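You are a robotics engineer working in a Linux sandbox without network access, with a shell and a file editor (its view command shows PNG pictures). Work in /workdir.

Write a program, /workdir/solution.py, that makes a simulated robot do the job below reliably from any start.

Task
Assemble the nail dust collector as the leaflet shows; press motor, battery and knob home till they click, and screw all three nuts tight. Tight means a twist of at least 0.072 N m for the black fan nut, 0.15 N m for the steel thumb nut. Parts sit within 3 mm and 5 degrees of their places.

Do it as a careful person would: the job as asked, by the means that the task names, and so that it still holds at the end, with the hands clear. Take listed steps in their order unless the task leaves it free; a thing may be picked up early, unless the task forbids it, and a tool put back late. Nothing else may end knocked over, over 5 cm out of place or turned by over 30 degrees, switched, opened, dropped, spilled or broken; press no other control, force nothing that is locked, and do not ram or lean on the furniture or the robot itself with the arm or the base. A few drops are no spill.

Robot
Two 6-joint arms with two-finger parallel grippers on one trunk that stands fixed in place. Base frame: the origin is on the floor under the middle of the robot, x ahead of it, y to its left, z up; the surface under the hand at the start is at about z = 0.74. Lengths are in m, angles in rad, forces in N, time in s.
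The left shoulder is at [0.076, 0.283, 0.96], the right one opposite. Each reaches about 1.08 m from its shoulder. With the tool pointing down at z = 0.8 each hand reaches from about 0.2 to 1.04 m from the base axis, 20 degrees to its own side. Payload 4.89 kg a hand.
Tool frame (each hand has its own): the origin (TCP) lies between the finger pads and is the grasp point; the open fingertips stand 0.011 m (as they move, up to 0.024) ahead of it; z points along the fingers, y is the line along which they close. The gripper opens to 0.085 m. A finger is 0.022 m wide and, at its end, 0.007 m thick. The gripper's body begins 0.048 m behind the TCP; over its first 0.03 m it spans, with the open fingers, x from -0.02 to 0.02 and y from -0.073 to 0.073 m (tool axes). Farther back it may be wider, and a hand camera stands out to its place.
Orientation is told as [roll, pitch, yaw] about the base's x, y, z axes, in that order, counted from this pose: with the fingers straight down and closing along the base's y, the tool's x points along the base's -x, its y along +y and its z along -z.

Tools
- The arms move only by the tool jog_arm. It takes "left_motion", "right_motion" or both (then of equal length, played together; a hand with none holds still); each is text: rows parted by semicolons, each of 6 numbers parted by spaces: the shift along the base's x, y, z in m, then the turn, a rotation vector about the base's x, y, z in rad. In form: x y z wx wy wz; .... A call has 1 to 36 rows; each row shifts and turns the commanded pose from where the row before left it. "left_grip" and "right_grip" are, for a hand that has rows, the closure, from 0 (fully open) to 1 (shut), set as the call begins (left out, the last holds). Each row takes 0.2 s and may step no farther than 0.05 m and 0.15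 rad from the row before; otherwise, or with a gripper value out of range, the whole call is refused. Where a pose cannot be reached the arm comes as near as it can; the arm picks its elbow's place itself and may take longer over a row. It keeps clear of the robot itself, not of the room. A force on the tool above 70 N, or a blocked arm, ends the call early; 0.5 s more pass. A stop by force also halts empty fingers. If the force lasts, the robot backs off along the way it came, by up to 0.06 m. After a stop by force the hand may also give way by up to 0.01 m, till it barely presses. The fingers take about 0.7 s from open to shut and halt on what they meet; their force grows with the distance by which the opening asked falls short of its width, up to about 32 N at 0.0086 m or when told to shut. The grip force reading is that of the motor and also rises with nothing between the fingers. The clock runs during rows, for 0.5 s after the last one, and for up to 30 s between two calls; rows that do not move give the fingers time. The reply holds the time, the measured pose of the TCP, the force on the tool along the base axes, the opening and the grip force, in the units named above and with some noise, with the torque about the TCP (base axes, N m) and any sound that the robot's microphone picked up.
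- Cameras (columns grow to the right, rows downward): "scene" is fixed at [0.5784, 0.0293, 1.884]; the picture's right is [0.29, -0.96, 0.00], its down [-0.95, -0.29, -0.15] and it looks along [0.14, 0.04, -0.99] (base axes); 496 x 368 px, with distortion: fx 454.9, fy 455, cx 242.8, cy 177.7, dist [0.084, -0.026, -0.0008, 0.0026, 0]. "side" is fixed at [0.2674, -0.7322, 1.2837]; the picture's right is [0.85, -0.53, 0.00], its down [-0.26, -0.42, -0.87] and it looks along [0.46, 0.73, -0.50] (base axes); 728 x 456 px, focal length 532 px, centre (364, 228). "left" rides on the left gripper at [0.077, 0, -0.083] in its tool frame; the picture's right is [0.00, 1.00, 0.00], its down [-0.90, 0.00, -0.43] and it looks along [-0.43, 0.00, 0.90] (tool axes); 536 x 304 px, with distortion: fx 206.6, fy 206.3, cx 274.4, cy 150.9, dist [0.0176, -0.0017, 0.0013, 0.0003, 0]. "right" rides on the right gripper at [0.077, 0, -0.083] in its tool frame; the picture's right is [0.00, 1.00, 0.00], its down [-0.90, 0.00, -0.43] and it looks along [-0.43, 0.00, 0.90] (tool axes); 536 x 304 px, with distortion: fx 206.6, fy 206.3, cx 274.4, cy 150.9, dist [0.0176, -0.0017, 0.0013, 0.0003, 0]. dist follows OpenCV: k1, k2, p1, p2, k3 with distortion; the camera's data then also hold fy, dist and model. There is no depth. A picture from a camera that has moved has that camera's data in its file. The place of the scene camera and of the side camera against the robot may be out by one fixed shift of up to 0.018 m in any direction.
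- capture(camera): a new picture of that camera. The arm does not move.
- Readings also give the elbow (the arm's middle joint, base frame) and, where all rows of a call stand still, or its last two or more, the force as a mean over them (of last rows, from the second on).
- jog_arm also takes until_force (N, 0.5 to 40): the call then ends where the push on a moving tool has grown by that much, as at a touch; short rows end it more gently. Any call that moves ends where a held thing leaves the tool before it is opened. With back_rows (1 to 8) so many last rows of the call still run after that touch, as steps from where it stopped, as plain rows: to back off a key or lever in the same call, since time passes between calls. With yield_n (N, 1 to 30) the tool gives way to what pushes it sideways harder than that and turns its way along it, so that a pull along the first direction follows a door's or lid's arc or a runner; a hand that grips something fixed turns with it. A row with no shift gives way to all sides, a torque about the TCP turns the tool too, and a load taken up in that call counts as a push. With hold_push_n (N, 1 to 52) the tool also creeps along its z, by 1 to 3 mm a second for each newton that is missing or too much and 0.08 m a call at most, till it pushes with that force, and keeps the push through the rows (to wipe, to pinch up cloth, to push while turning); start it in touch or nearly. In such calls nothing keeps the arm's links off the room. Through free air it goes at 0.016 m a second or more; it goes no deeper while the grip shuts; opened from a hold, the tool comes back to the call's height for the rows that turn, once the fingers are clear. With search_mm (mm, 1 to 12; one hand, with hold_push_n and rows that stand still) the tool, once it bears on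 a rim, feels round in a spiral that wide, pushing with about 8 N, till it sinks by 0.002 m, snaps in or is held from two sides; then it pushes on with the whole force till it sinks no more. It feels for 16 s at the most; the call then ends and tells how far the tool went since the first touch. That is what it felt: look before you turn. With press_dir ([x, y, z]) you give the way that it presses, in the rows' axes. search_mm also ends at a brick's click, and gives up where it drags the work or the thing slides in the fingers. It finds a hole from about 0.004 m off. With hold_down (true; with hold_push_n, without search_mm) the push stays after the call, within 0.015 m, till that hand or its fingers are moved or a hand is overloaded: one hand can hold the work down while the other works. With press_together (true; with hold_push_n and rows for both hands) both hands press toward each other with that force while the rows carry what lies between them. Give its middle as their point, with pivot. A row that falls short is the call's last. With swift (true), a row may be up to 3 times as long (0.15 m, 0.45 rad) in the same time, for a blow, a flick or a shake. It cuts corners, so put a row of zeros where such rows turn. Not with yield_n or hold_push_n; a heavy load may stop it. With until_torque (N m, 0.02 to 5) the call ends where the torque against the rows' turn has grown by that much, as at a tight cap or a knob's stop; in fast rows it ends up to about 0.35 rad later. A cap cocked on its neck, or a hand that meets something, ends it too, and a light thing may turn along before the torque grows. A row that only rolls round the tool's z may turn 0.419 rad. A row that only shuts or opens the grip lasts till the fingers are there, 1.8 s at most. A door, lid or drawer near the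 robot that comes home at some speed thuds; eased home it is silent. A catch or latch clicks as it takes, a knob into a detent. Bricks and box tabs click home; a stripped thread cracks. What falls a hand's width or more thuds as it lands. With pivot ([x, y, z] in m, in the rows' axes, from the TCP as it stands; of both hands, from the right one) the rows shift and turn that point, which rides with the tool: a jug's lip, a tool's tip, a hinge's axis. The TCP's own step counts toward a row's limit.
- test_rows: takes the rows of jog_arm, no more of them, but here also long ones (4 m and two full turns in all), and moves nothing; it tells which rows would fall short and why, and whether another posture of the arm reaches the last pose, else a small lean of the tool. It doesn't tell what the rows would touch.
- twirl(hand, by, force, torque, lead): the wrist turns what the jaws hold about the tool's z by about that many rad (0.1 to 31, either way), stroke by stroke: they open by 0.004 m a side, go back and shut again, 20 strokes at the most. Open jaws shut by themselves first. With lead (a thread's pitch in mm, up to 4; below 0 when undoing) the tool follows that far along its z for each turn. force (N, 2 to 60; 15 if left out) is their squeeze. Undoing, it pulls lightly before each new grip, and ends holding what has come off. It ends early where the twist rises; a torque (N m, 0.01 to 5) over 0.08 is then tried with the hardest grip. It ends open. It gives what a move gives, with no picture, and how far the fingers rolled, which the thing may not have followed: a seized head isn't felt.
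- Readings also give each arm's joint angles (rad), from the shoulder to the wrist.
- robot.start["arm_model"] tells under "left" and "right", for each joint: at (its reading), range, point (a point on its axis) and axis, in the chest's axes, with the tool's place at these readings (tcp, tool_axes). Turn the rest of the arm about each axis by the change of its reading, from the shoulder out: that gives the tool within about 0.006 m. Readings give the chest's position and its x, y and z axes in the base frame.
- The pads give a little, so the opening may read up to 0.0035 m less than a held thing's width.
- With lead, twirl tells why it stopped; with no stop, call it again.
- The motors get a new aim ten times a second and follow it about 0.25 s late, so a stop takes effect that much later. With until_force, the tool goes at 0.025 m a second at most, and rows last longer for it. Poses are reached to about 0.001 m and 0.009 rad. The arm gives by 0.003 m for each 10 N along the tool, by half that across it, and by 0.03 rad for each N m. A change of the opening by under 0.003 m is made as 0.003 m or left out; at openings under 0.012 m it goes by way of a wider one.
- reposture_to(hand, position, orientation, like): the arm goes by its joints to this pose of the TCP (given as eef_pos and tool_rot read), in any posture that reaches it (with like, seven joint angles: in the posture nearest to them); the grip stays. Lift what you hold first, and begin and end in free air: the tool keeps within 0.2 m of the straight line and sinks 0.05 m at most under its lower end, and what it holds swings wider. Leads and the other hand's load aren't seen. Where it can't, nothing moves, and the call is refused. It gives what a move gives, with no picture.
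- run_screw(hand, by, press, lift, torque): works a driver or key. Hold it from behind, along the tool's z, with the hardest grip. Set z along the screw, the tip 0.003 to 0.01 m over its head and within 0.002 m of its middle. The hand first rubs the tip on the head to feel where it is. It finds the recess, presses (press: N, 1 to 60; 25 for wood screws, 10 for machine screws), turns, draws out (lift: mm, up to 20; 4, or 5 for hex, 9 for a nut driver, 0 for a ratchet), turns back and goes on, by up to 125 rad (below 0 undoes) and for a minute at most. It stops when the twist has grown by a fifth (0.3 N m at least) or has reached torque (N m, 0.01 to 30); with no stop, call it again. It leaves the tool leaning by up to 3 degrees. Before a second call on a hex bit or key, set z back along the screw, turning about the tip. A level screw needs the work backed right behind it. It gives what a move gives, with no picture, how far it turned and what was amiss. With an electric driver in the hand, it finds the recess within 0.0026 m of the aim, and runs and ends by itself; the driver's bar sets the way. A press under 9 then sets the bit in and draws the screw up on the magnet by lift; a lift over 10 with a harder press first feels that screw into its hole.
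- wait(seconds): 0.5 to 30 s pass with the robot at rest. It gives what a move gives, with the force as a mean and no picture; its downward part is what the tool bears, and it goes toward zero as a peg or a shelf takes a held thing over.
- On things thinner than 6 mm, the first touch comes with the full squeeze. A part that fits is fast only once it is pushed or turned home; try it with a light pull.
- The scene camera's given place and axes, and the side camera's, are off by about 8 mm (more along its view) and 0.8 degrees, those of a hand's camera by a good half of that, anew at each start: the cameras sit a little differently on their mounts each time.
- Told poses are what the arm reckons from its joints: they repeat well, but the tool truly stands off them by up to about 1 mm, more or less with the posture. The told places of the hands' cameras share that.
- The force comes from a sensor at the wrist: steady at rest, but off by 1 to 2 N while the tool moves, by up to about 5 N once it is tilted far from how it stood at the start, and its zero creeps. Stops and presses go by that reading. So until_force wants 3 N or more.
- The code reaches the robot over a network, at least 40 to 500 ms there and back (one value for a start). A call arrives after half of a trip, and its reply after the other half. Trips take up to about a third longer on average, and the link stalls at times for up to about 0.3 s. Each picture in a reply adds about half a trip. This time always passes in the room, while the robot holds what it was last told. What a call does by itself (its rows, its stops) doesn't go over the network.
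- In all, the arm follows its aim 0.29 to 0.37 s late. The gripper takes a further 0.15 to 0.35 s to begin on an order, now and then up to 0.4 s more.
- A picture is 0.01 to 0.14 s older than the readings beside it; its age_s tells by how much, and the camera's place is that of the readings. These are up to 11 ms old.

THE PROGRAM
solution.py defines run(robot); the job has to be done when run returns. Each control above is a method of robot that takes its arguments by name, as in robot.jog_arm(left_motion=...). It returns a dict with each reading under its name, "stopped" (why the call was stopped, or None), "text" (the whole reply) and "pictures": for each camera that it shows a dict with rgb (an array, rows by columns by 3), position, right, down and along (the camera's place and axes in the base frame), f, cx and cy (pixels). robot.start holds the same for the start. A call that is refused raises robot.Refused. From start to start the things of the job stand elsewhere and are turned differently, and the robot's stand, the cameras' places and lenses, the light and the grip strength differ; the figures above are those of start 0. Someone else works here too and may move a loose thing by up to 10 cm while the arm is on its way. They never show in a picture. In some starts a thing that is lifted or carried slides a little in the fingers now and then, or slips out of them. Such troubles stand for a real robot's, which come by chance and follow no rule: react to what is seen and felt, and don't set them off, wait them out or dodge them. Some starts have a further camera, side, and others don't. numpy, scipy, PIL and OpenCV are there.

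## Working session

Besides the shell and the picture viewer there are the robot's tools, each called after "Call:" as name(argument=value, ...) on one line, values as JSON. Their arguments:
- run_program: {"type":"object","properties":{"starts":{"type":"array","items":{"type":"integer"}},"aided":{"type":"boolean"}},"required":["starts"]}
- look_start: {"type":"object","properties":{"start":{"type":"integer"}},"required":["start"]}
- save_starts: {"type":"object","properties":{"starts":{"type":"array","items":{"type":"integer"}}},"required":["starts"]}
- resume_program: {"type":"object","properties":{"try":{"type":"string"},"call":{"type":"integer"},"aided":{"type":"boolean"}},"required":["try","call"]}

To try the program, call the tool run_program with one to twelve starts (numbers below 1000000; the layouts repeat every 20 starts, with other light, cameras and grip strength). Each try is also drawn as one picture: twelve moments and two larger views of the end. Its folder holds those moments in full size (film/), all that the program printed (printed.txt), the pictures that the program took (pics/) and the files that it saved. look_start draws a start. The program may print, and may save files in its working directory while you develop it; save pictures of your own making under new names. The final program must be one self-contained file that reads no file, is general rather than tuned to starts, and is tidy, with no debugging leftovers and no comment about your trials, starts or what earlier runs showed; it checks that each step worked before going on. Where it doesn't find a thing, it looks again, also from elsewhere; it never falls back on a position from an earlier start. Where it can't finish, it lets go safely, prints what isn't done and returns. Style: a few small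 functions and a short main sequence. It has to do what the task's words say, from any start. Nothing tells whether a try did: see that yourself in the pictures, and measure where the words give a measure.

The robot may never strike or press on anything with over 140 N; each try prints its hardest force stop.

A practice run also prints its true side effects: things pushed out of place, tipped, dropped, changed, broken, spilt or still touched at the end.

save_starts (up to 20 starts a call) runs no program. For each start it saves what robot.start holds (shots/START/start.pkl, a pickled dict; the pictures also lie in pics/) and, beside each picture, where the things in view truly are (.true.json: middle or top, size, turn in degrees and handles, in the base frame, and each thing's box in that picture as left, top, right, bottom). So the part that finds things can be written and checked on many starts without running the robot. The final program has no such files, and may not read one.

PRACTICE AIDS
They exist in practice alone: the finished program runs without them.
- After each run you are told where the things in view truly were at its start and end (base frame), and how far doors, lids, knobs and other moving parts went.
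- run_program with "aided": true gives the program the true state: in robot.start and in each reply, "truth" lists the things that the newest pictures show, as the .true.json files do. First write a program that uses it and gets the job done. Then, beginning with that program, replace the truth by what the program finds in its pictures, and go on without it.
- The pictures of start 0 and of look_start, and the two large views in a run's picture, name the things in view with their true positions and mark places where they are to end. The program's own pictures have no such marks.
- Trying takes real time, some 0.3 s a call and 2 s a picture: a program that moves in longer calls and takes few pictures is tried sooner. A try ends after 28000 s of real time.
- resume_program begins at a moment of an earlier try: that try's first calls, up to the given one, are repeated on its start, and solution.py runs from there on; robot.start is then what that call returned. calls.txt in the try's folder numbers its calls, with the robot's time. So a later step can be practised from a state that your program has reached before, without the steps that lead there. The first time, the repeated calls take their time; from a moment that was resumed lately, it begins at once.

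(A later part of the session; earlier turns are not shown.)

Call:
run_program(starts=[95,96,97,98,99,100,101,102,103,104], aided=true)

```text
start 95: the program ran to its end; ended at 2384 s after 1249 calls; force stops 12, the hardest at 98 N; side effects: dust pad on the floor; picture: runs/027_start95/film.png
truly, at the start (base frame, m): dust collector housing middle [0.671, 0.006, 0.79], turned -78.0 degrees; fan impeller middle [0.718, 0.208, 0.761], turned 85.0 degrees; pleated filter middle [0.794, 0.392, 0.76], turned -50.0 degrees; copper grille middle [0.713, -0.25, 0.764], turned -90.0 degrees; wrist pad middle [0.813, -0.419, 0.759], turned -12.0 degrees; fan motor middle [0.6, 0.228, 0.77], turned -74.0 degrees; black fan nut middle [0.648, 0.434, 0.75], turned 88.0 degrees; steel thumb nut middle [0.563, -0.438, 0.752], turned 172.0 degrees; steel thumb nut middle [0.59, -0.27, 0.754], turned -37.0 degrees; battery pack middle [0.511, -0.349, 0.766], turned 122.0 degrees; speed knob middle [0.818, 0.273, 0.748], turned 123.0 degrees; left dust collector parts board middle [0.673, 0.282, 0.744], turned -90.0 degrees; right dust collector parts board middle [0.673, -0.302, 0.744], turned -90.0 degrees
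truly, at the end (base frame, m): dust collector housing middle [0.536, 0.009, 0.79], turned -45.0 degrees; fan impeller middle [0.506, 0.04, 0.772], turned 92.0 degrees; pleated filter middle [0.337, -0.1, 0.752], turned -90.0 degrees; copper grille middle [0.506, 0.039, 0.826], turned 134.0 degrees; wrist pad middle [0.351, 0.099, 0.014], turned -115.0 degrees; fan motor middle [0.506, 0.04, 0.772], turned -1.0 degrees; black fan nut middle [0.506, 0.044, 0.796], turned -16.0 degrees; steel thumb nut middle [0.558, 0.09, 0.836], turned -12.0 degrees; steel thumb nut middle [0.454, -0.012, 0.836], turned 82.0 degrees; battery pack middle [0.603, -0.026, 0.802], turned 135.0 degrees; speed knob middle [0.547, -0.081, 0.818], turned 114.0 degrees; right dust collector parts board middle [0.673, -0.302, 0.744], turned -90.0 degrees; left dust collector parts board middle [0.683, 0.288, 0.744], turned -88.0 degrees
83@155 the motor slipped out; motor ok 138; impeller ok 51; 240@429 stopped in row 12 (left hand): the force on the tool passed its limit ; 242@432 stopped in row 4 (left hand): the force on the tool passed its limit a; 244@435 stopped in row 3 (left hand): the force on the tool passed its limit a; 246@437 stopped in row 3 (left hand): the force on the tool passed its limit a; 248@440 stopped in row 4 (left hand): the force on the tool passed its limit a; 250@442 stopped in row 4 (left hand): the force on the tool passed its limit a; 252@445 stopped in row 4 (left hand): the force on the tool passed its limit a; 254@448 stopped in row 4 (left hand): the force on the tool passed its limit a; 256@450 stopped in row 4 (left hand): the force on the tool passed its limit a; 258@453 stopped in row 3 (left hand): the force on the tool passed its limit a; 260@455 stopped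 in row 4 (left hand): the force on the tool passed its limit a; fan_nut FAILED stopped in row 4 (left hand): the force on the tool passed its limit at 90 N (the readings are from after the stop); the commanded pose is now the measured one
260@455 giving up; 262@458 stopped in row 4 (left hand): the force on the tool passed its limit a; 363@687 the filter does not find its way in; 421@820 the filter does not find its way in; filter FAILED 
468@910 giving up; grille ok 99; thumb_nut [19, 22, 25]; thumb_nut ok 228; 683@1286 the thumb_nut is not where it was; 715@1342 the thumb_nut slipped out; 742@1387 the thumb_nut slipped out; 779@1445 the thumb_nut slipped out; thumb_nut [21, 22, 22]; thumb_nut ok 397; battery ok 57; 1054@2019 the pad is not where it was; 1075@2068 the pad was missed; 1092@2121 the pad is not where it was; 1136@2194 the pad was missed; 1156@2226 the pad was missed; 1176@2259 the pad was missed; pad FAILED 
1213@2311 giving up; knob ok 64; END 292 views 308 MB

start 96: the program ran to its end; ended at 1621 s after 739 calls; force stops 1, the hardest at 76 N; side effects: none; picture: runs/027_start96/film.png
truly, at the start (base frame, m): dust collector housing middle [0.634, -0.026, 0.79], turned -95.0 degrees; fan impeller middle [0.675, 0.18, 0.761], turned 168.0 degrees; pleated filter middle [0.753, 0.387, 0.76], turned 98.0 degrees; copper grille middle [0.663, -0.25, 0.764], turned -90.0 degrees; wrist pad middle [0.694, -0.402, 0.762], turned -128.0 degrees; fan motor middle [0.539, 0.397, 0.77], turned -142.0 degrees; black fan nut middle [0.587, 0.302, 0.755], turned 105.0 degrees; steel thumb nut middle [0.542, -0.263, 0.754], turned -55.0 degrees; steel thumb nut middle [0.387, -0.457, 0.747], turned -32.0 degrees; battery pack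 middle [0.382, -0.252, 0.762], turned 169.0 degrees; speed knob middle [0.576, 0.186, 0.756], turned 24.0 degrees; left dust collector parts board middle [0.618, 0.285, 0.744], turned -92.0 degrees; right dust collector parts board middle [0.623, -0.302, 0.744], turned -90.0 degrees; dust collector leaflet middle [0.868, 0.044, 0.873], turned -89.0 degrees
truly, at the end (base frame, m): dust collector housing middle [0.633, -0.026, 0.79], turned -95.0 degrees; fan impeller middle [0.637, 0.016, 0.769], turned 174.0 degrees; pleated filter middle [0.637, 0.016, 0.813], turned 85.0 degrees; copper grille middle [0.636, 0.016, 0.826], turned -95.0 degrees; wrist pad middle [0.424, 0.003, 0.754], turned -90.0 degrees; fan motor middle [0.636, 0.016, 0.77], turned 174.0 degrees; black fan nut middle [0.636, 0.016, 0.789], turned -145.0 degrees; steel thumb nut middle [0.564, 0.022, 0.836], turned 58.0 degrees; steel thumb nut middle [0.709, 0.01, 0.836], turned -158.0 degrees; battery pack middle [0.651, -0.1, 0.802], turned 85.0 degrees; speed knob middle [0.572, -0.093, 0.818], turned 21.0 degrees; right dust collector parts board middle [0.623, -0.302, 0.744], turned -90.0 degrees; left dust collector parts board middle [0.618, 0.285, 0.744], turned -92.0 degrees
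motor ok 94; impeller ok 60; fan_nut [13, 13, 15]; fan_nut ok 234; 249@525 the filter is not where it was; filter ok 218; grille ok 120; thumb_nut [21, 26, 31]; thumb_nut ok 247; thumb_nut [25, 28, 29]; thumb_nut ok 266; battery ok 81; 695@1527 stopped in row 5 (right hand): the force on the tool passed its limit ; pad FAILED stopped in row 5 (right hand): the force on the tool passed its limit at 76 N (the readings are from after the stop); the commanded pose is now the measured one
695@1527 giving up; knob ok 81; END 148 views 296 MB

start 97: the program ran to its end; ended at 1685 s after 842 calls; force stops 0; side effects: none; picture: runs/027_start97/film.png
truly, at the start (base frame, m): dust collector housing middle [0.861, 0.029, 0.79], turned -81.0 degrees; fan impeller middle [0.918, 0.241, 0.761], turned 26.0 degrees; pleated filter middle [0.937, 0.414, 0.76], turned 77.0 degrees; copper grille middle [0.913, -0.2, 0.764], turned -90.0 degrees; wrist pad middle [0.927, -0.361, 0.762], turned 56.0 degrees; fan motor middle [0.798, 0.402, 0.77], turned -90.0 degrees; black fan nut middle [0.793, 0.332, 0.755], turned -90.0 degrees; steel thumb nut middle [0.796, -0.276, 0.754], turned 132.0 degrees; steel thumb nut middle [0.679, -0.413, 0.747], turned -56.0 degrees; battery pack middle [0.685, -0.271, 0.762], turned -2.0 degrees; speed knob middle [0.831, 0.459, 0.756], turned 140.0 degrees; left dust collector parts board middle [0.873, 0.332, 0.744], turned -90.0 degrees
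truly, at the end (base frame, m): dust collector housing middle [0.816, 0.028, 0.79], turned -80.0 degrees; fan impeller middle [0.81, 0.07, 0.769], turned 52.0 degrees; pleated filter middle [0.81, 0.07, 0.813], turned 100.0 degrees; copper grille middle [0.81, 0.07, 0.826], turned -80.0 degrees; wrist pad middle [0.615, -0.002, 0.754], turned 90.0 degrees; fan motor middle [0.809, 0.07, 0.77], turned -82.0 degrees; black fan nut middle [0.809, 0.07, 0.789], turned 27.0 degrees; steel thumb nut middle [0.737, 0.058, 0.836], turned -123.0 degrees; steel thumb nut middle [0.881, 0.082, 0.836], turned 157.0 degrees; battery pack middle [0.852, -0.039, 0.802], turned -80.0 degrees; speed knob middle [0.774, -0.052, 0.818], turned 143.0 degrees
motor ok 60; impeller ok 56; fan_nut [9, 11, 14]; fan_nut ok 237; filter ok 97; grille ok 232; thumb_nut [24, 29, 38]; thumb_nut ok 236; 566@1117 the thumb_nut slipped out; thumb_nut [21, 26, 29]; thumb_nut ok 365; battery ok 78; 797@1595 stopped in row 14 (right hand): the arm was blocked (hand on something; pad FAILED stopped in row 14 (right hand): the arm was blocked (hand on something outside); the commanded pose is now the measured one
797@1595 giving up; knob ok 78; END 166 views 258 MB

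start 98: the program ran to its end; ended at 1685 s after 855 calls; force stops 1, the hardest at 72 N; side effects: none; picture: runs/027_start98/film.png
truly, at the start (base frame, m): dust collector housing middle [0.636, -0.017, 0.79], turned -102.0 degrees; fan impeller middle [0.685, 0.214, 0.761], turned -90.0 degrees; pleated filter middle [0.712, 0.378, 0.76], turned -120.0 degrees; copper grille middle [0.663, -0.25, 0.764], turned -90.0 degrees; wrist pad middle [0.72, -0.382, 0.762], turned -96.0 degrees; fan motor middle [0.539, 0.392, 0.77], turned -177.0 degrees; black fan nut middle [0.586, 0.287, 0.755], turned 79.0 degrees; steel thumb nut middle [0.481, -0.311, 0.747], turned -85.0 degrees; steel thumb nut middle [0.393, -0.286, 0.747], turned 133.0 degrees; battery pack middle [0.536, -0.446, 0.767], turned -110.0 degrees; speed knob middle [0.547, 0.185, 0.756], turned -52.0 degrees; left dust collector parts board middle [0.623, 0.282, 0.744], turned -90.0 degrees; right dust collector parts board middle [0.623, -0.302, 0.744], turned -90.0 degrees; dust collector leaflet middle [0.871, 0.036, 0.873], turned -90.0 degrees
truly, at the end (base frame, m): dust collector housing middle [0.635, -0.018, 0.79], turned -101.0 degrees; fan impeller middle [0.644, 0.023, 0.769], turned -103.0 degrees; pleated filter middle [0.644, 0.023, 0.813], turned -101.0 degrees; copper grille middle [0.644, 0.023, 0.826], turned 79.0 degrees; wrist pad middle [0.428, 0.002, 0.754], turned -90.0 degrees; fan motor middle [0.644, 0.023, 0.77], turned 168.0 degrees; black fan nut middle [0.644, 0.023, 0.789], turned -170.0 degrees; steel thumb nut middle [0.572, 0.038, 0.836], turned 34.0 degrees; steel thumb nut middle [0.715, 0.009, 0.836], turned 88.0 degrees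; battery pack middle [0.644, -0.093, 0.802], turned -102.0 degrees; speed knob middle [0.567, -0.077, 0.818], turned -56.0 degrees; right dust collector parts board middle [0.623, -0.302, 0.744], turned -90.0 degrees; left dust collector parts board middle [0.623, 0.282, 0.744], turned -90.0 degrees
76@150 the motor is not where it was; motor ok 137; impeller ok 55; fan_nut [14, 16, 17]; fan_nut ok 222; filter ok 91; grille ok 171; thumb_nut [26, 28, 32]; thumb_nut ok 224; 591@1172 the thumb_nut slides over the thread; thumb_nut FAILED 
732@1452 giving up; battery ok 76; 811@1600 stopped in row 10 (right hand): the force on the tool passed its limit; pad FAILED stopped in row 10 (right hand): the force on the tool passed its limit at 72 N (the readings are from after the stop); the commanded pose is now the measured one
811@1600 giving up; knob ok 73; END 170 views 271 MB

start 99: the program ran to its end; ended at 2150 s after 966 calls; force stops 22, the hardest at 108 N; side effects: none; picture: runs/027_start99/film.png
truly, at the start (base frame, m): dust collector housing middle [0.669, -0.013, 0.79], turned -91.0 degrees; fan impeller middle [0.675, 0.191, 0.761], turned -92.0 degrees; pleated filter middle [0.761, 0.337, 0.759], turned 85.0 degrees; copper grille middle [0.663, -0.25, 0.764], turned -90.0 degrees; wrist pad middle [0.755, -0.397, 0.762], turned -146.0 degrees; fan motor middle [0.543, 0.334, 0.77], turned -92.0 degrees; black fan nut middle [0.588, 0.378, 0.755], turned -166.0 degrees; steel thumb nut middle [0.503, -0.438, 0.752], turned 146.0 degrees; steel thumb nut middle [0.444, -0.248, 0.747], turned -30.0 degrees; battery pack middle [0.527, -0.363, 0.77], turned -56.0 degrees; speed knob middle [0.594, 0.228, 0.756], turned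 -172.0 degrees; left dust collector parts board middle [0.616, 0.261, 0.744], turned -92.0 degrees; right dust collector parts board middle [0.623, -0.302, 0.744], turned -90.0 degrees; dust collector leaflet middle [0.878, 0.035, 0.873], turned -89.0 degrees
truly, at the end (base frame, m): dust collector housing middle [0.527, -0.029, 0.79], turned -61.0 degrees; fan impeller middle [0.507, 0.01, 0.771], turned -81.0 degrees; pleated filter middle [0.507, 0.007, 0.813], turned 119.0 degrees; copper grille middle [0.507, 0.008, 0.826], turned 119.0 degrees; wrist pad middle [0.217, -0.033, 0.754], turned -78.0 degrees; fan motor middle [0.493, -0.042, 0.77], turned -141.0 degrees; black fan nut middle [0.567, -0.003, 0.754], turned 158.0 degrees; steel thumb nut middle [0.57, 0.043, 0.836], turned 63.0 degrees; steel thumb nut middle [0.443, -0.028, 0.836], turned 60.0 degrees; battery pack middle [0.583, -0.08, 0.802], turned -61.0 degrees; speed knob middle [0.514, -0.119, 0.818], turned -170.0 degrees; right dust collector parts board middle [0.623, -0.302, 0.744], turned -90.0 degrees; left dust collector parts board middle [0.615, 0.266, 0.744], turned -92.0 degrees
motor ok 91; impeller ok 57; 172@352 stopped in row 11 (left hand): the force on the tool passed its limit ; 175@357 stopped in row 5 (left hand): the force on the tool passed its limit a; 178@362 stopped in row 4 (left hand): the force on the tool passed its limit a; 181@366 stopped in row 4 (left hand): the force on the tool passed its limit a; 184@371 stopped in row 4 (left hand): the force on the tool passed its limit a; 186@374 stopped in row 4 (left hand): the force on the tool passed its limit a; 188@377 stopped in row 4 (left hand): the force on the tool passed its limit a; 191@382 stopped in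 row 6 (left hand): the force on the tool passed its limit a; 193@386 stopped in row 4 (left hand): the force on the tool passed its limit a; 195@389 stopped in row 4 (left hand): the force on the tool passed its limit a; 197@392 stopped in row 3 (left hand): the force on the tool passed its limit a; fan_nut FAILED stopped in row 3 (left hand): the force on the tool passed its limit at 91 N (the readings are from after the stop); the commanded pose is now the measured one
197@392 giving up; 199@395 stopped in row 4 (left hand): the force on the tool passed its limit a; 206@411 stopped in row 18 (left hand): the force on the tool passed its limit ; 208@414 stopped in row 4 (left hand): the force on the tool passed its limit a; 210@417 stopped in row 4 (left hand): the force on the tool passed its limit a; 212@420 stopped in row 3 (left hand): the force on the tool passed its limit a; 214@423 stopped in row 4 (left hand): the force on the tool passed its limit a; 216@426 stopped in row 3 (left hand): the force on the tool passed its limit a; 218@429 stopped in row 4 (left hand): the force on the tool passed its limit a; 220@432 stopped in row 3 (left hand): the force on the tool passed its limit a; 222@436 stopped in row 4 (left hand): the force on the tool passed its limit a; 224@439 stopped in row 4 (left hand): the force on the tool passed its limit a; filter ok 316; grille ok 137; thumb_nut [24, 32, 35]; thumb_nut ok 240; thumb_nut [22, 26, 28]; thumb_nut ok 303; battery ok 76; 779@1718 the pad is not where it was; 803@1786 the pad was missed; 819@1840 the pad is not where it was; 860@1920 the pad is not where it was; 879@1979 the pad is not where it was; 897@2014 the pad is not where it was; pad FAILED 
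929@2069 giving up; knob ok 69; END 226 views 314 MB

start 100: the program ran to its end; ended at 1902 s after 933 calls; force stops 0; side effects: none; picture: runs/027_start100/film.png
truly, at the start (base frame, m): dust collector housing middle [0.727, 0.034, 0.79], turned -105.0 degrees; fan impeller middle [0.785, 0.264, 0.761], turned -90.0 degrees; pleated filter middle [0.863, 0.455, 0.759], turned -129.0 degrees; copper grille middle [0.763, -0.2, 0.764], turned -90.0 degrees; wrist pad middle [0.79, -0.347, 0.762], turned 149.0 degrees; fan motor middle [0.644, 0.354, 0.77], turned 28.0 degrees; black fan nut middle [0.713, 0.406, 0.755], turned 28.0 degrees; steel thumb nut middle [0.647, -0.262, 0.754], turned 31.0 degrees; steel thumb nut middle [0.606, -0.31, 0.754], turned -17.0 degrees; battery pack middle [0.578, -0.382, 0.767], turned -11.0 degrees; speed knob middle [0.649, 0.229, 0.756], turned 165.0 degrees; left dust collector parts board middle [0.723, 0.332, 0.744], turned -90.0 degrees; right dust collector parts board middle [0.723, -0.252, 0.744], turned -90.0 degrees
truly, at the end (base frame, m): dust collector housing middle [0.726, 0.034, 0.79], turned -104.0 degrees; pleated filter middle [0.737, 0.075, 0.813], turned -104.0 degrees; copper grille middle [0.736, 0.076, 0.826], turned 76.0 degrees; wrist pad middle [0.461, 0.005, 0.754], turned 89.0 degrees; fan motor middle [0.736, 0.075, 0.769], turned -14.0 degrees; black fan nut middle [0.736, 0.075, 0.789], turned 138.0 degrees; steel thumb nut middle [0.807, 0.058, 0.836], turned -90.0 degrees; steel thumb nut middle [0.666, 0.093, 0.836], turned 66.0 degrees; battery pack middle [0.732, -0.041, 0.802], turned -103.0 degrees; speed knob middle [0.656, -0.022, 0.818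], turned 180.0 degrees; left dust collector parts board middle [0.723, 0.332, 0.744], turned -90.0 degrees; right dust collector parts board middle [0.723, -0.252, 0.744], turned -90.0 degrees
motor ok 86; impeller ok 55; fan_nut [11, 14, 15]; fan_nut ok 215; filter ok 96; grille ok 116; thumb_nut [24, 30, 31]; thumb_nut ok 230; thumb_nut [25, 27, 31]; thumb_nut ok 246; battery ok 77; pad FAILED 
892@1825 giving up; knob ok 67; END 185 views 258 MB

start 101: the program ran to its end; ended at 1724 s after 862 calls; force stops 0; side effects: none; picture: runs/027_start101/film.png
truly, at the start (base frame, m): dust collector housing middle [0.771, 0.029, 0.79], turned -104.0 degrees; fan impeller middle [0.835, 0.264, 0.761], turned -90.0 degrees; pleated filter middle [0.912, 0.441, 0.759], turned 62.0 degrees; copper grille middle [0.813, -0.2, 0.764], turned -90.0 degrees; wrist pad middle [0.753, -0.342, 0.762], turned -79.0 degrees; fan motor middle [0.713, 0.443, 0.77], turned -23.0 degrees; black fan nut middle [0.756, 0.315, 0.755], turned -56.0 degrees; steel thumb nut middle [0.651, -0.169, 0.754], turned -78.0 degrees; steel thumb nut middle [0.498, -0.356, 0.747], turned 173.0 degrees; battery pack middle [0.625, -0.282, 0.767], turned 10.0 degrees; speed knob middle [0.731, 0.382, 0.756], turned -144.0 degrees; left dust collector parts board middle [0.773, 0.332, 0.744], turned -90.0 degrees; right dust collector parts board middle [0.773, -0.252, 0.744], turned -90.0 degrees
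truly, at the end (base frame, m): dust collector housing middle [0.77, 0.029, 0.79], turned -104.0 degrees; fan impeller middle [0.576, 0.102, 0.762], turned -99.0 degrees; pleated filter middle [0.78, 0.07, 0.813], turned 75.0 degrees; copper grille middle [0.781, 0.07, 0.826], turned -104.0 degrees; wrist pad middle [0.583, -0.124, 0.754], turned -85.0 degrees; fan motor middle [0.576, 0.102, 0.762], turned 75.0 degrees; black fan nut middle [0.576, 0.102, 0.786], turned -105.0 degrees; steel thumb nut middle [0.851, 0.052, 0.836], turned 113.0 degrees; steel thumb nut middle [0.71, 0.088, 0.836], turned -73.0 degrees; battery pack middle [0.775, -0.046, 0.802], turned 76.0 degrees; speed knob middle [0.699, -0.027, 0.818], turned -135.0 degrees; left dust collector parts board middle [0.773, 0.332, 0.744], turned -90.0 degrees
motor ok 91; impeller ok 54; 220@421 the fan_nut can't be reached: the fingers met something; 261@505 the fan_nut is not where it was; 293@566 the fan_nut is not where it was; fan_nut FAILED 
349@693 giving up; filter ok 138; grille ok 136; thumb_nut [19, 20, 23]; thumb_nut ok 235; thumb_nut [19, 19, 21]; thumb_nut ok 246; battery ok 74; 780@1572 the pad slipped out; pad FAILED the pad slipped out
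780@1572 giving up; 808@1623 the knob slipped out; knob ok 141; END 207 views 340 MB

start 102: the program ran to its end; ended at 2148 s after 1083 calls; force stops 13, the hardest at 107 N; side effects: none; picture: runs/027_start102/film.png
truly, at the start (base frame, m): dust collector housing middle [0.606, -0.029, 0.79], turned -92.0 degrees; fan impeller middle [0.685, 0.214, 0.761], turned -90.0 degrees; pleated filter middle [0.668, 0.385, 0.76], turned 77.0 degrees; copper grille middle [0.663, -0.25, 0.764], turned -90.0 degrees; wrist pad middle [0.643, -0.423, 0.762], turned -157.0 degrees; fan motor middle [0.554, 0.373, 0.77], turned 135.0 degrees; black fan nut middle [0.606, 0.239, 0.755], turned 131.0 degrees; steel thumb nut middle [0.448, -0.237, 0.747], turned 0.0 degrees; steel thumb nut middle [0.457, -0.313, 0.747], turned 47.0 degrees; battery pack middle [0.393, -0.269, 0.762], turned 176.0 degrees; speed knob middle [0.546, 0.186, 0.756], turned -170.0 degrees; right dust collector parts board middle [0.623, -0.302, 0.744], turned -90.0 degrees; left dust collector parts board middle [0.623, 0.282, 0.744], turned -90.0 degrees; dust collector leaflet middle [0.863, -0.01, 0.873], turned -90.0 degrees
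truly, at the end (base frame, m): dust collector housing middle [0.559, -0.011, 0.79], turned -69.0 degrees; fan impeller middle [0.63, 0.209, 0.761], turned 101.0 degrees; pleated filter middle [0.543, 0.028, 0.813], turned 111.0 degrees; copper grille middle [0.543, 0.029, 0.826], turned 111.0 degrees; wrist pad middle [0.607, -0.07, 0.825], turned -69.0 degrees; fan motor middle [0.41, -0.04, 0.762], turned -111.0 degrees; black fan nut middle [0.41, -0.04, 0.786], turned 124.0 degrees; steel thumb nut middle [0.611, 0.055, 0.836], turned -121.0 degrees; steel thumb nut middle [0.475, 0.002, 0.836], turned 160.0 degrees; battery pack middle [0.607, -0.069, 0.802], turned 111.0 degrees; speed knob middle [0.534, -0.098, 0.818], turned -165.0 degrees; right dust collector parts board middle [0.623, -0.302, 0.744], turned -90.0 degrees; left dust collector parts board middle [0.623, 0.282, 0.744], turned -90.0 degrees
76@146 the motor is not where it was; motor ok 132; 141@260 the impeller slipped out; 173@315 the impeller was missed; 196@359 the impeller was missed; 217@404 the impeller was missed; 318@631 the impeller was missed; 341@672 the impeller was missed; impeller FAILED 
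347@679 giving up; 423@818 stopped in row 10 (left hand): the force on the tool passed its limit ; 425@820 stopped in row 4 (left hand): the force on the tool passed its limit a; 427@823 stopped in row 3 (left hand): the force on the tool passed its limit a; 429@826 stopped in row 4 (left hand): the force on the tool passed its limit a; 431@828 stopped in row 4 (left hand): the force on the tool passed its limit a; 433@831 stopped in row 4 (left hand): the force on the tool passed its limit a; 435@834 stopped in row 4 (left hand): the force on the tool passed its limit a; 437@836 stopped in row 4 (left hand): the force on the tool passed its limit a; 439@839 stopped in row 4 (left hand): the force on the tool passed its limit a; 441@842 stopped in row 4 (left hand): the force on the tool passed its limit a; 443@845 stopped in row 4 (left hand): the force on the tool passed its limit a; fan_nut FAILED stopped in row 4 (left hand): the force on the tool passed its limit at 101 N (the readings are from after the stop); the commanded pose is now the measured one
443@845 giving up; 445@847 stopped in row 3 (left hand): the force on the tool passed its limit a; 446@849 stopped in row 3 (left hand): the force on the tool passed its limit a; filter ok 180; grille ok 134; thumb_nut [6, 6, 7]; thumb_nut [27, 29, 32]; thumb_nut ok 215; thumb_nut [28, 33, 37]; thumb_nut ok 231; battery ok 69; pad ok 396; knob ok 68; END 254 views 368 MB

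start 103: the program ran to its end; ended at 2182 s after 1309 calls; force stops 0; side effects: none; picture: runs/027_start103/film.png
truly, at the start (base frame, m): dust collector housing middle [0.66, 0.077, 0.79], turned -84.0 degrees; fan impeller middle [0.735, 0.314, 0.761], turned -90.0 degrees; pleated filter middle [0.764, 0.461, 0.76], turned -70.0 degrees; copper grille middle [0.713, -0.15, 0.764], turned -90.0 degrees; wrist pad middle [0.742, -0.306, 0.762], turned 96.0 degrees; fan motor middle [0.593, 0.267, 0.77], turned 100.0 degrees; black fan nut middle [0.613, 0.434, 0.755], turned -179.0 degrees; steel thumb nut middle [0.59, -0.158, 0.754], turned 176.0 degrees; steel thumb nut middle [0.47, -0.229, 0.747], turned 97.0 degrees; battery pack middle [0.52, -0.169, 0.767], turned -64.0 degrees; speed knob middle [0.601, 0.517, 0.754], turned 39.0 degrees; right dust collector parts board middle [0.673, -0.202, 0.744], turned -90.0 degrees; left dust collector parts board middle [0.673, 0.382, 0.744], turned -90.0 degrees; dust collector leaflet middle [0.913, 0.09, 0.873], turned -90.0 degrees
truly, at the end (base frame, m): dust collector housing middle [0.656, 0.076, 0.79], turned -82.0 degrees; fan impeller middle [0.651, 0.117, 0.769], turned -84.0 degrees; pleated filter middle [0.651, 0.118, 0.813], turned -82.0 degrees; copper grille middle [0.65, 0.118, 0.826], turned -82.0 degrees; wrist pad middle [0.371, -0.043, 0.754], turned 66.0 degrees; fan motor middle [0.651, 0.117, 0.77], turned 97.0 degrees; black fan nut middle [0.651, 0.117, 0.789], turned -64.0 degrees; steel thumb nut middle [0.578, 0.108, 0.836], turned -73.0 degrees; steel thumb nut middle [0.678, 0.162, 0.836], turned -93.0 degrees; battery pack middle [0.689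, 0.008, 0.802], turned -83.0 degrees; speed knob middle [0.611, -0.003, 0.818], turned 135.0 degrees; left dust collector parts board middle [0.673, 0.382, 0.744], turned -90.0 degrees; right dust collector parts board middle [0.673, -0.202, 0.744], turned -90.0 degrees
motor ok 70; impeller ok 49; 138@228 the fan_nut is not where it was; fan_nut [12, 14, 18]; fan_nut ok 259; filter ok 102; grille ok 150; thumb_nut [23, 23, 24]; thumb_nut ok 209; thumb_nut [-3, -2, -1]; thumb_nut [-2, -2, -2]; thumb_nut [-2, -2, 0]; thumb_nut [-3, -3, -2]; thumb_nut [-2, -2, -1]; thumb_nut [-2, -1, -1]; thumb_nut [-3, -2, -2]; thumb_nut [-2, -2, -2]; thumb_nut [-2, -2, -1]; thumb_nut [-2, -2, -1]; thumb_nut [-1, -1, -1]; thumb_nut [-1, 0, 0]; thumb_nut [-2, -2, -2]; thumb_nut [-2, -1, -1]; thumb_nut [-2, -2, -1]; thumb_nut FAILED 
885@1379 giving up; battery ok 67; pad FAILED 
1239@2050 giving up; knob ok 122; END 208 views 281 MB

start 104: the program ran to its end; ended at 1972 s after 925 calls; force stops 22, the hardest at 115 N; side effects: none; picture: runs/027_start104/film.png
truly, at the start (base frame, m): dust collector housing middle [0.599, -0.005, 0.79], turned -89.0 degrees; fan impeller middle [0.685, 0.214, 0.761], turned -90.0 degrees; pleated filter middle [0.762, 0.371, 0.759], turned -139.0 degrees; copper grille middle [0.663, -0.25, 0.764], turned -90.0 degrees; wrist pad middle [0.642, -0.419, 0.762], turned 161.0 degrees; fan motor middle [0.54, 0.375, 0.77], turned 83.0 degrees; black fan nut middle [0.589, 0.222, 0.755], turned -21.0 degrees; steel thumb nut middle [0.532, -0.329, 0.754], turned -50.0 degrees; steel thumb nut middle [0.439, -0.29, 0.747], turned 0.0 degrees; battery pack middle [0.538, -0.22, 0.77], turned 10.0 degrees; speed knob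 middle [0.614, 0.341, 0.756], turned 13.0 degrees; left dust collector parts board middle [0.623, 0.282, 0.744], turned -90.0 degrees; right dust collector parts board middle [0.623, -0.302, 0.744], turned -90.0 degrees; dust collector leaflet middle [0.876, -0.025, 0.873], turned -90.0 degrees
truly, at the end (base frame, m): dust collector housing middle [0.47, -0.071, 0.79], turned -21.0 degrees; fan impeller middle [0.431, -0.07, 0.79], turned -28.0 degrees; pleated filter middle [0.762, 0.371, 0.759], turned -139.0 degrees; copper grille middle [0.431, -0.055, 0.826], turned -21.0 degrees; wrist pad middle [0.25, -0.002, 0.754], turned 90.0 degrees; fan motor middle [0.431, -0.072, 0.786], turned 72.0 degrees; black fan nut middle [0.432, -0.058, 0.805], turned -129.0 degrees; steel thumb nut middle [0.405, -0.124, 0.836], turned 68.0 degrees; steel thumb nut middle [0.184, 0.001, 0.052], turned -85.0 degrees; battery pack middle [0.546, -0.074, 0.802], turned 159.0 degrees; speed knob middle [0.518, -0.148, 0.818], turned -31.0 degrees; right dust collector parts board middle [0.627, -0.315, 0.744], turned -88.0 degrees; left dust collector parts board middle [0.623, 0.282, 0.744], turned -90.0 degrees
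ce on the tool passed its limit a; 295@625 stopped in row 3 (left hand): the force on the tool passed its limit a; 297@628 stopped in row 4 (left hand): the force on the tool passed its limit a; 299@632 stopped in row 4 (left hand): the force on the tool passed its limit a; 301@635 stopped in row 4 (left hand): the force on the tool passed its limit a; fan_nut FAILED stopped in row 4 (left hand): the force on the tool passed its limit at 100 N (the readings are from after the stop); the commanded pose is now the measured one
301@635 giving up; 303@638 stopped in row 4 (left hand): the force on the tool passed its limit a; 310@654 stopped in row 17 (left hand): the force on the tool passed its limit ; 312@657 stopped in row 4 (left hand): the force on the tool passed its limit a; 314@660 stopped in row 4 (left hand): the force on the tool passed its limit a; 316@664 stopped in row 4 (left hand): the force on the tool passed its limit a; 318@667 stopped in row 3 (left hand): the force on the tool passed its limit a; 320@670 stopped in row 3 (left hand): the force on the tool passed its limit a; 322@673 stopped in row 4 (left hand): the force on the tool passed its limit a; 324@676 stopped in row 4 (left hand): the force on the tool passed its limit a; 326@680 stopped in row 4 (left hand): the force on the tool passed its limit a; 328@683 stopped in row 4 (left hand): the force on the tool passed its limit a; 330@686 stopped in row 4 (left hand): the force on the tool passed its limit a; 332@690 stopped in row 4 (left hand): the force on the tool passed its limit a; filter FAILED stopped in row 4 (left hand): the force on the tool passed its limit at 80 N (the readings are from after the stop); the commanded pose is now the measured one
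332@690 giving up; grille ok 185; thumb_nut [19, 22, 32]; thumb_nut ok 231; 576@1222 the thumb_nut slides over the thread; 607@1285 the thumb_nut was missed; 632@1333 the thumb_nut has shifted in the fingers; 721@1516 the thumb_nut is not where it was; 746@1561 the thumb_nut is not where it was; thumb_nut FAILED 
750@1567 giving up; battery ok 77; 803@1701 stopped in row 33 (right hand): the force on the tool passed its limit; pad FAILED stopped in row 33 (right hand): the force on the tool passed its limit at 82 N (the readings are from after the stop); the commanded pose is now the measured one
803@1701 giving up; 848@1798 the knob is not where it was; 876@1857 the knob is not where it was; knob ok 248; END 245 views 290 MB
```

```bash
cd /workdir; for a in "99 3" "95 3" "101 3" "104 3"; do set -- $a; echo "== $a"; W=165 ./stp 027_start$1 $2 | sed -n '/DROP/,$p' | grep -v "free_spot\|inspect\|^ " | head -16; done
```

```text
== 99 3
150@309 DROP fan_nut 0/0 over [0. 0. 0.]
150@309 TROUBLE the fan_nut was dropped fan_nut [669.6 29.6 786.7] y134.6 t0.2 s0.00
157@322 refit_housing -> True [669.6 -12.5 740. ] y-90.8 t0.0 ['0.65', '0.80'] v48
163@334 search -> fan_nut [670.8 30.1 787.4] y133.9 t6.2 s0.67 v51
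163@334 best_grasp -> price 27 sq 0 wall 349 str 623 [670.9 30.2 812.3] head 0.77 tilt 0.05 w19 o35 room {'housing': 6.9} v51
168@344 l feel{6} [670.5 30.5 812.3] yaw 0.77 F [ 1. -0.4 0.6] T [ 8. 15. 0.] w 34.8 ff 0 
170@347 take -> w 20.0 held [ 1.3 -0. -25.5] y90.0 t9.1 v52
170@347 set_down left
171@349 l {} [670.2 30.4 879.4] yaw 0.77 F [ 0.1 -0.4 -1.1] T [8. 3. 1.] w 20.0 ff 41 HEARD pop 
172@352 l {} [548.9 11.3 858.2] yaw 0.27 F [0.9 0.6 3.2] T [14. 13. -1.] w 20.0 ff 40 r11 the force on the tool passed its limit at 82 N (the readings are from after
172@352 TROUBLE stopped in row 11 (left hand): the force on the tool passed its limit at 82 N (the readings are from after the stop)
173@354 set_down left
175@357 l {} [548.6 10.7 857.3] yaw 0.24 F [-0.2 0.6 4.5] T [-2. 9. 2.] w 20.0 ff 41 r5 the force on the tool passed its limit at 97 N (the readings are from after t
175@357 TROUBLE stopped in row 5 (left hand): the force on the tool passed its limit at 97 N (the readings are from after the stop)
176@358 set_down left
178@362 l {} [548.7 11.7 856.7] yaw 0.21 F [0.5 1.2 5.9] T [-3. 12. 2.] w 20.0 ff 41 r4 the force on the tool passed its limit at 100 N (the readings are from after 
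== 95 3
217@387 DROP fan_nut 0/0 over [0. 0. 0.]
217@387 TROUBLE the fan_nut was dropped fan_nut [660.7 47.3 786.3] y-134.5 t0.5 s0.00
225@403 refit_housing -> True [669.8 6.3 740. ] y-77.5 t0.0 ['0.62', '0.78'] v63
231@414 search -> fan_nut [661.1 47.7 787.1] y-134.7 t6.2 s0.60 v66
231@414 best_grasp -> price 28 sq 0 wall 335 str 608 [661.2 47.8 812. ] head 0.53 tilt 0.05 w19 o35 room {'housing': 6.6} v66
236@421 l feel{6} [660.3 47.9 811.8] yaw 0.53 F [-0.3 -0.1 0.1] T [ 2. -6. -1.] w 34.8 ff 0 
238@424 take -> w 19.6 held [ 1.9 -0. -25.1] y-165.0 t9.0 v67
238@424 set_down left
239@426 l {} [660.3 47.9 878.5] yaw 0.53 F [-0.5 0.1 -1.3] T [-1. -7. -4.] w 19.6 ff 32 HEARD pop 
240@429 l {} [536.5 17.9 827.6] yaw 0.18 F [1.1 1.2 3.8] T [-6. -6. 0.] w 24.1 ff 32 r12 the force on the tool passed its limit at 70 N (the readings are from after 
240@429 TROUBLE stopped in row 12 (left hand): the force on the tool passed its limit at 70 N (the readings are from after the stop)
241@431 set_down left
242@432 l {} [535.9 18.1 827.2] yaw 0.17 F [1. 1.2 4.8] T [-3. -8. 2.] w 24.4 ff 31 r4 the force on the tool passed its limit at 93 N (the readings are from after th
242@432 TROUBLE stopped in row 4 (left hand): the force on the tool passed its limit at 93 N (the readings are from after the stop)
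243@433 set_down left
244@435 l {} [535.9 18.3 826.9] yaw 0.16 F [1.5 1.1 4.2] T [-7. -9. 3.] w 24.4 ff 32 r3 the force on the tool passed its limit at 94 N (the readings are from after t
== 101 3
151@289 DROP fan_nut 0/0 over [0. 0. 0.]
151@289 TROUBLE the fan_nut was dropped fan_nut [780.7 70.3 786.1] y-134.7 t0.1 s0.00
158@303 refit_housing -> True [770.4 29.8 740. ] y-104.3 t0.0 ['0.68', '0.69'] v48
164@314 search -> fan_nut [782.2 69.5 786.5] y-136.2 t9.7 s0.52 v51
164@314 best_grasp -> price 28 sq 0 wall 372 str 710 [781.9 69.6 811.4] head -0.28 tilt 0.05 w19 o35 room {'housing': 6.3} v51
169@322 l feel{6} [783. 70.3 808.9] yaw -0.28 F [ 0.3 -0.3 -0.1] T [6. 2. 2.] w 34.8 ff 0 
171@325 l {} [782.7 70.2 809. ] yaw -0.28 F [ 0.8 -0.8 0.2] T [-4. 17. 2.] w 19.5 ff 24 HEARD pop 
171@325 take -> w 19.5 held [ 1.7 -0. -25. ] y-120.0 t12.6 v52
171@325 set_down left
174@333 l feel{4} [575.4 -0. 807.3] yaw -0.00 F [-0.2 0.3 0.7] T [-1. 17. 0.] w 19.5 ff 24 r3 touch
183@351 refit_housing -> True [770.5 29.7 740. ] y-104.5 t0.0 ['0.70', '0.78'] v54
193@366 search -> fan_nut [559.5 -0.4 740. ] y-120.3 t0.0 s0.01 v57
200@380 search -> fan_nut [562.3 -0.5 740. ] y-119.9 t0.0 s0.01 v60
207@399 search -> fan_nut [562.1 -1.9 740. ] y-118.9 t0.0 s0.01 v63
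214@411 search -> fan_nut [583.2 0.4 748. ] y0.0 t0.0 s0.38 v66
214@411 best_grasp -> price 0 sq 1 wall 567 str 561 [583.2 0.4 774.8] head 0.00 tilt 0.00 w20 o36 room {} v66
== 104 3
253@541 DROP fan_nut 0/0 over [0. 0. 0.]
253@541 TROUBLE the fan_nut was dropped fan_nut [596. 37.5 784.1] y-89.8 t0.3 s0.00
260@556 refit_housing -> True [595. -6. 740.] y-87.8 t0.0 ['0.53', '0.76'] v73
266@566 search -> fan_nut [605.2 -63.7 818.2] y-179.6 t83.3 s0.46 v76
272@580 search -> fan_nut [594.5 38.3 785.5] y-87.4 t15.3 s0.51 v79
278@592 search -> fan_nut [592.7 37.8 786.8] y-88.2 t11.1 s0.47 v82
278@592 best_grasp -> price 30 sq 0 wall 333 str 545 [592.5 37.3 811.6] head 1.34 tilt 0.05 w19 o35 room {'housing': 6.3} v82
283@603 l feel{6} [592.7 37. 811.5] yaw 1.34 F [-0.2 0.5 -0.1] T [-7. -4. 0.] w 35.1 ff 0 
285@606 take -> w 19.7 held [ 1.9 -0. -25.7] y-164.8 t13.9 v83
285@606 set_down left
286@609 l {} [593.1 37.2 880.5] yaw 1.34 F [ 0.3 0.4 -2. ] T [-7. 5. -3.] w 19.7 ff 43 HEARD pop 
287@612 l {} [469.3 17.4 858.3] yaw 0.46 F [-1.3 0.2 0.3] T [ -5. -13. -1.] w 20.0 ff 43 r11 the force on the tool passed its limit at 70 N (the readings are from af
287@612 TROUBLE stopped in row 11 (left hand): the force on the tool passed its limit at 70 N (the readings are from after the stop)
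288@613 set_down left
289@615 l {} [469.3 16.8 857.1] yaw 0.38 F [-1.4 1.2 3.9] T [-3. -3. -5.] w 20.0 ff 43 r4 the force on the tool passed its limit at 105 N (the readings are from afte
289@615 TROUBLE stopped in row 4 (left hand): the force on the tool passed its limit at 105 N (the readings are from after the stop)
```

```bash
cd /workdir; for a in "103 7" "98 7" "102 2"; do set -- $a; echo "== $a"; W=165 ./stp 027_start$1 $2 | sed -n '/DROP\|slipped/,$p' | grep -v "free_spot\|inspect\|^ \|feel{6\|refit_housing -> True" | head -34; done
```

```text
== 103 7
550@977 DROP thumb_nut 27/28 over [-41.9 73.6 117.8]
550@977 TROUBLE the thumb_nut was dropped thumb_nut [724.3 128.7 857.8] y119.7 t0.2 s0.00
563@1000 search -> thumb_nut [697.9 142.6 830. ] y-1.1 t0.0 s0.74 v121
563@1000 best_grasp -> price 6 sq 1 wall 350 str 599 [697.9 142.6 856.3] head -0.02 tilt 0.00 w24 o40 room {'housing': 3.9} v121
569@1011 take -> w 24.0 held [ 0.3 0. -26.1] y0.0 t0.0 v122
572@1016 check_load v123 was 0.28 slid 0.61 dz 1.1 free 0.63 d [-0.5 0.1 0.5] t0.4
575@1022 l feel{5} [724.1 127.7 865.5] yaw 2.35 F [0.7 0.9 0.4] T [-19. 0. -2.] w 24.0 ff 30 r8 touch
575@1022 lower -> 9.4 at [ 0.7 -0.1] v123
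576@1024 l {push 5} [723.8 127.3 858.6] yaw 2.35 F [2.6 0.1 0.3] T [-16. -19. 0.] w 24.0 ff 30 
576@1024 bring_in -> goal [723.7 127.4 856.1] off [ 0.1 -0.1 2.5] v123
577@1028 l {'until_torque': 0.08, push 10, 'yield_n': 2} [723.1 127.4 854. ] yaw -0.34 F [-1.4 1.3 1.8] T [-16. -6. -2.] w 24.0 ff 30 r8 torque
595@1046 tighten -> False zero -0.038 [-4, -3, -3, -4, -4, -1, -3, -2, -3] v123
596@1048 l {'until_torque': 0.08, push 10, 'yield_n': 2} [724.4 127.2 856.3] yaw 0.59 F [-0.3 1.8 0.7] T [-19. 2. -4.] w 23.5 ff 30 r4 torque
614@1066 tighten -> False zero -0.023 [-4, -3, -2, -4, -2, -2, -2, -3, -3] v123
615@1070 l {'until_torque': 0.08, push 10, 'yield_n': 2} [723.7 126.8 856.2] yaw -1.16 F [-1. 1.3 2.2] T [-14. -11. -3.] w 24.0 ff 30 r8 torque
633@1089 tighten -> False zero -0.025 [-2, -3, -3, 0, -2, -2, -3, -2, -3] v123
634@1091 l {'until_torque': 0.08, push 10, 'yield_n': 2} [724.1 127.1 856.5] yaw -0.03 F [-0.8 0.6 0.2] T [-12. -10. -3.] w 24.0 ff 30 r5 torque
652@1109 tighten -> False zero -0.020 [-3, -4, -3, -2, -4, -3, -3, -3, -3] v123
653@1110 l {'until_torque': 0.08, push 10, 'yield_n': 2} [724.3 127.2 857.4] yaw 0.91 F [0. 0.7 0. ] T [-9. 4. -2.] w 23.5 ff 29 r3 torque
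671@1128 tighten -> False zero -0.013 [-2, -2, -3, -4, -2, -2, -2, -1, -3] v123
672@1130 l {'until_torque': 0.08, push 10, 'yield_n': 2} [724.2 127.2 856. ] yaw -0.30 F [-1.3 1.7 0.4] T [-15. -11. -2.] w 24.0 ff 30 r6 torque
690@1149 tighten -> False zero -0.023 [-3, -3, -2, -1, -3, -3, -1, -3, -3] v123
691@1153 l {'until_torque': 0.08, push 10, 'yield_n': 2} [724.3 127.3 853.8] yaw -1.92 F [-2.1 1.7 2.9] T [-16. -11. -3.] w 23.5 ff 30 r10 torque
709@1173 tighten -> False zero -0.023 [-3, -4, -3, -3, -3, -3, -2, -2, -3] v123
710@1177 l {'until_torque': 0.08, push 10, 'yield_n': 2} [723.5 127. 853.9] yaw -1.81 F [0.3 1.1 0.7] T [-13. -3. -3.] w 24.0 ff 30 r10 torque
728@1197 tighten -> False zero -0.022 [-4, -5, -2, -3, -2, -2, -2, -2, -2] v123
729@1200 l {'until_torque': 0.08, push 10, 'yield_n': 2} [723.7 127. 856.2] yaw -0.21 F [-0.5 1. 0. ] T [-22. -2. 1.] w 23.5 ff 31 r6 torque
747@1218 tighten -> False zero -0.030 [-1, -2, -2, -3, -2, -2, -2, -3, -2] v123
748@1220 l {'until_torque': 0.08, push 10, 'yield_n': 2} [723.8 127.1 855.8] yaw 0.17 F [-1.1 1.7 0. ] T [-19. -5. -4.] w 23.5 ff 30 r4 torque
766@1238 tighten -> False zero -0.030 [-2, -2, -4, -1, -3, -5, -3, -2, -3] v123
767@1239 l {'until_torque': 0.08, push 10, 'yield_n': 2} [724.2 126.8 856.6] yaw 0.91 F [-1. 1.1 -0.7] T [-13. -9. -2.] w 24.0 ff 30 r3 torque
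785@1258 tighten -> False zero -0.025 [-1, -2, -2, -4, -4, -2, -1, -1, -2] v123
786@1260 l {'until_torque': 0.08, push 10, 'yield_n': 2} [723.8 127. 856.6] yaw -0.25 F [-1.1 1.3 0.4] T [-16. -13. -2.] w 23.5 ff 30 r5 torque
804@1279 tighten -> False zero -0.020 [-2, -2, -2, 0, -3, 0, -1, -1, -2] v123
== 98 7
526@1050 DROP thumb_nut 16/28 over [ 52.2 -74.1 117.8]
526@1050 TROUBLE the thumb_nut was dropped thumb_nut [552.1 -54.4 857.8] y107.1 t0.2 s0.00
539@1072 search -> thumb_nut [525.7 -76.5 740. ] y-1.4 t0.0 s0.75 v118
549@1087 search -> thumb_nut [526.2 -76.7 740. ] y0.9 t0.0 s0.73 v121
549@1087 best_grasp -> price 42 sq 0 wall 588 str 438 [519.3 -75. 766.6] head -0.25 tilt 0.15 w23 o39 room {'housing': 4.9} v121
556@1102 take -> w 23.9 held [ 2.2 0. -28. ] y15.0 t8.6 v122
556@1102 set_down right
559@1111 r feel{4} [421.4 2.6 767.3] yaw -0.00 F [0.1 1. 0.9] T [-13. 3. -3.] w 23.9 ff 41 r13 touch
578@1146 search -> thumb_nut [427.7 2.4 740. ] y15.8 t0.0 s0.68 v127
578@1146 best_grasp -> price 0 sq 1 wall 374 str 443 [427.7 2.4 766.3] head 0.01 tilt 0.00 w24 o40 room {} v127
585@1158 take -> w 23.6 held [ 0.2 0. -25.8] y15.0 t0.0 v128
588@1164 check_load v129 was 0.27 slid 0.42 dz 0.9 free 0.53 d [-0.7 1.5 0. ] t4.9
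591@1172 l feel{5} [715.1 9.1 855.7] yaw 2.35 F [-0.5 -0.2 1.9] T [ 8. -7. 2.] w 23.6 ff 41 r13 touch
591@1172 lower -> -0.1 at [0.1 0.2] v129
591@1172 TROUBLE the thumb_nut slides over the thread
592@1173 set_down left
595@1183 l feel{4} [416.8 1.6 768.1] yaw -0.00 F [ 0.5 -1.5 1.6] T [17. 9. 14.] w 23.6 ff 40 r13 touch
613@1213 search -> thumb_nut [429.1 -0.6 753.3] y0.0 t180.0 s0.71 v134
613@1213 best_grasp -> price 230 sq 0 wall 387 str 374 [420.1 -0.8 769. ] head 0.03 tilt 0.55 w23 o39 room {} v134
620@1226 take -> w 23.9 held [ -0.3 0. -18.9] y-180.0 t148.5 v135
620@1226 set_down left
624@1236 l feel{4} [438.1 19.4 766.5] yaw 0.99 F [0.1 0.2 2.5] T [ 17. -14. 9.] w 23.9 ff 40 r13 touch
638@1258 search -> thumb_nut [428.1 10.2 752.3] y-128.8 t91.0 s0.52 v138
638@1258 best_grasp -> price 34 sq 0 wall 487 str 487 [419.1 -2.9 767.3] head 0.97 tilt 0.55 w23 o39 room {} v138
645@1271 take -> w 23.9 held [ 6. -0. -20.9] y175.8 t59.5 v139
645@1271 set_down left
648@1280 l feel{4} [434.4 12.7 763.9] yaw 1.00 F [-0.4 -0.2 2.4] T [ 26. -17. 7.] w 23.9 ff 41 r13 touch
662@1302 search -> thumb_nut [425.7 -0.8 740. ] y-101.2 t0.0 s0.70 v142
662@1302 best_grasp -> price 0 sq 1 wall 377 str 444 [425.7 -0.8 766.3] head 0.07 tilt 0.00 w24 o40 room {} v142
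669@1313 take -> w 23.6 held [ 0.4 0. -26.1] y-105.0 t0.0 v143
672@1320 check_load v144 was 0.20 slid 0.55 dz 1.2 free 0.66 d [-0.3 1.1 0.2] t1.0
675@1327 l feel{5} [715.2 9.4 860.7] yaw 2.35 F [ 0.6 -0.4 2.1] T [10. 5. 2.] w 23.6 ff 40 r12 touch
675@1327 lower -> 4.6 at [0.2 0.5] v144
675@1327 bring_in -> goal [715.4 8.6 856.1] off [-0.2 0.8 4.6] v144
== 102 2
141@260 TROUBLE the impeller slipped out impeller [627.5 66.9 854.9] y-1.4 t0.3 s0.00
155@281 search -> impeller [631.1 203.2 761.7] y150.1 t0.2 s0.47 v52
165@298 search -> impeller [631. 203.7 761.9] y-165.1 t0.6 s0.48 v55
165@298 best_grasp -> price 0 sq 1 wall 194 str 505 [631.4 203.7 799.6] head 0.26 tilt 0.01 w26 o42 room {} v55
173@315 TROUBLE the impeller was missed
187@340 search -> impeller [631.4 203.7 762. ] y-165.1 t1.3 s0.48 v61
187@340 best_grasp -> price 1 sq 1 wall 192 str 496 [630.7 204.1 799.8] head -0.53 tilt 0.02 w26 o42 room {} v61
196@359 TROUBLE the impeller was missed
209@387 search -> impeller [631.2 203.7 761.9] y-120.2 t0.3 s0.48 v67
209@387 best_grasp -> price 1 sq 1 wall 194 str 504 [631.3 203.8 799.7] head 1.04 tilt 0.00 w26 o42 room {} v67
217@404 TROUBLE the impeller was missed
245@440 take_stock -> leaflet [766.2 -12.2 740. ] y-89.9 t0.0 s0.34
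255@487 search -> impeller [601.9 123.8 853.5] y-92.5 t89.3 s0.18 v85
261@499 search -> impeller [606.7 114.5 830.4] y0.4 t58.2 s0.15 v88
267@515 search -> impeller [653. 135.1 831.2] y64.3 t92.1 s0.18 v91
273@531 search -> impeller [605.3 -30.6 748. ] y-92.3 t0.0 s0.00 v94
298@563 take_stock -> leaflet [766.2 -12.2 740. ] y-89.9 t0.0 s0.34
309@611 search -> impeller [631.5 203.4 761.9] y-30.2 t1.2 s0.50 v111
309@611 best_grasp -> price 1 sq 1 wall 195 str 509 [632.3 203.5 799.7] head -1.31 tilt 0.02 w26 o42 room {} v111
318@631 TROUBLE the impeller was missed
333@655 search -> impeller [631.3 203.7 762.1] y-30.0 t0.6 s0.49 v117
333@655 best_grasp -> price 2 sq 1 wall 194 str 500 [630.9 203.8 799.8] head 1.83 tilt 0.01 w26 o42 room {} v117
341@672 TROUBLE the impeller was missed
347@679 FAILED impeller
347@679 TROUBLE giving up
```

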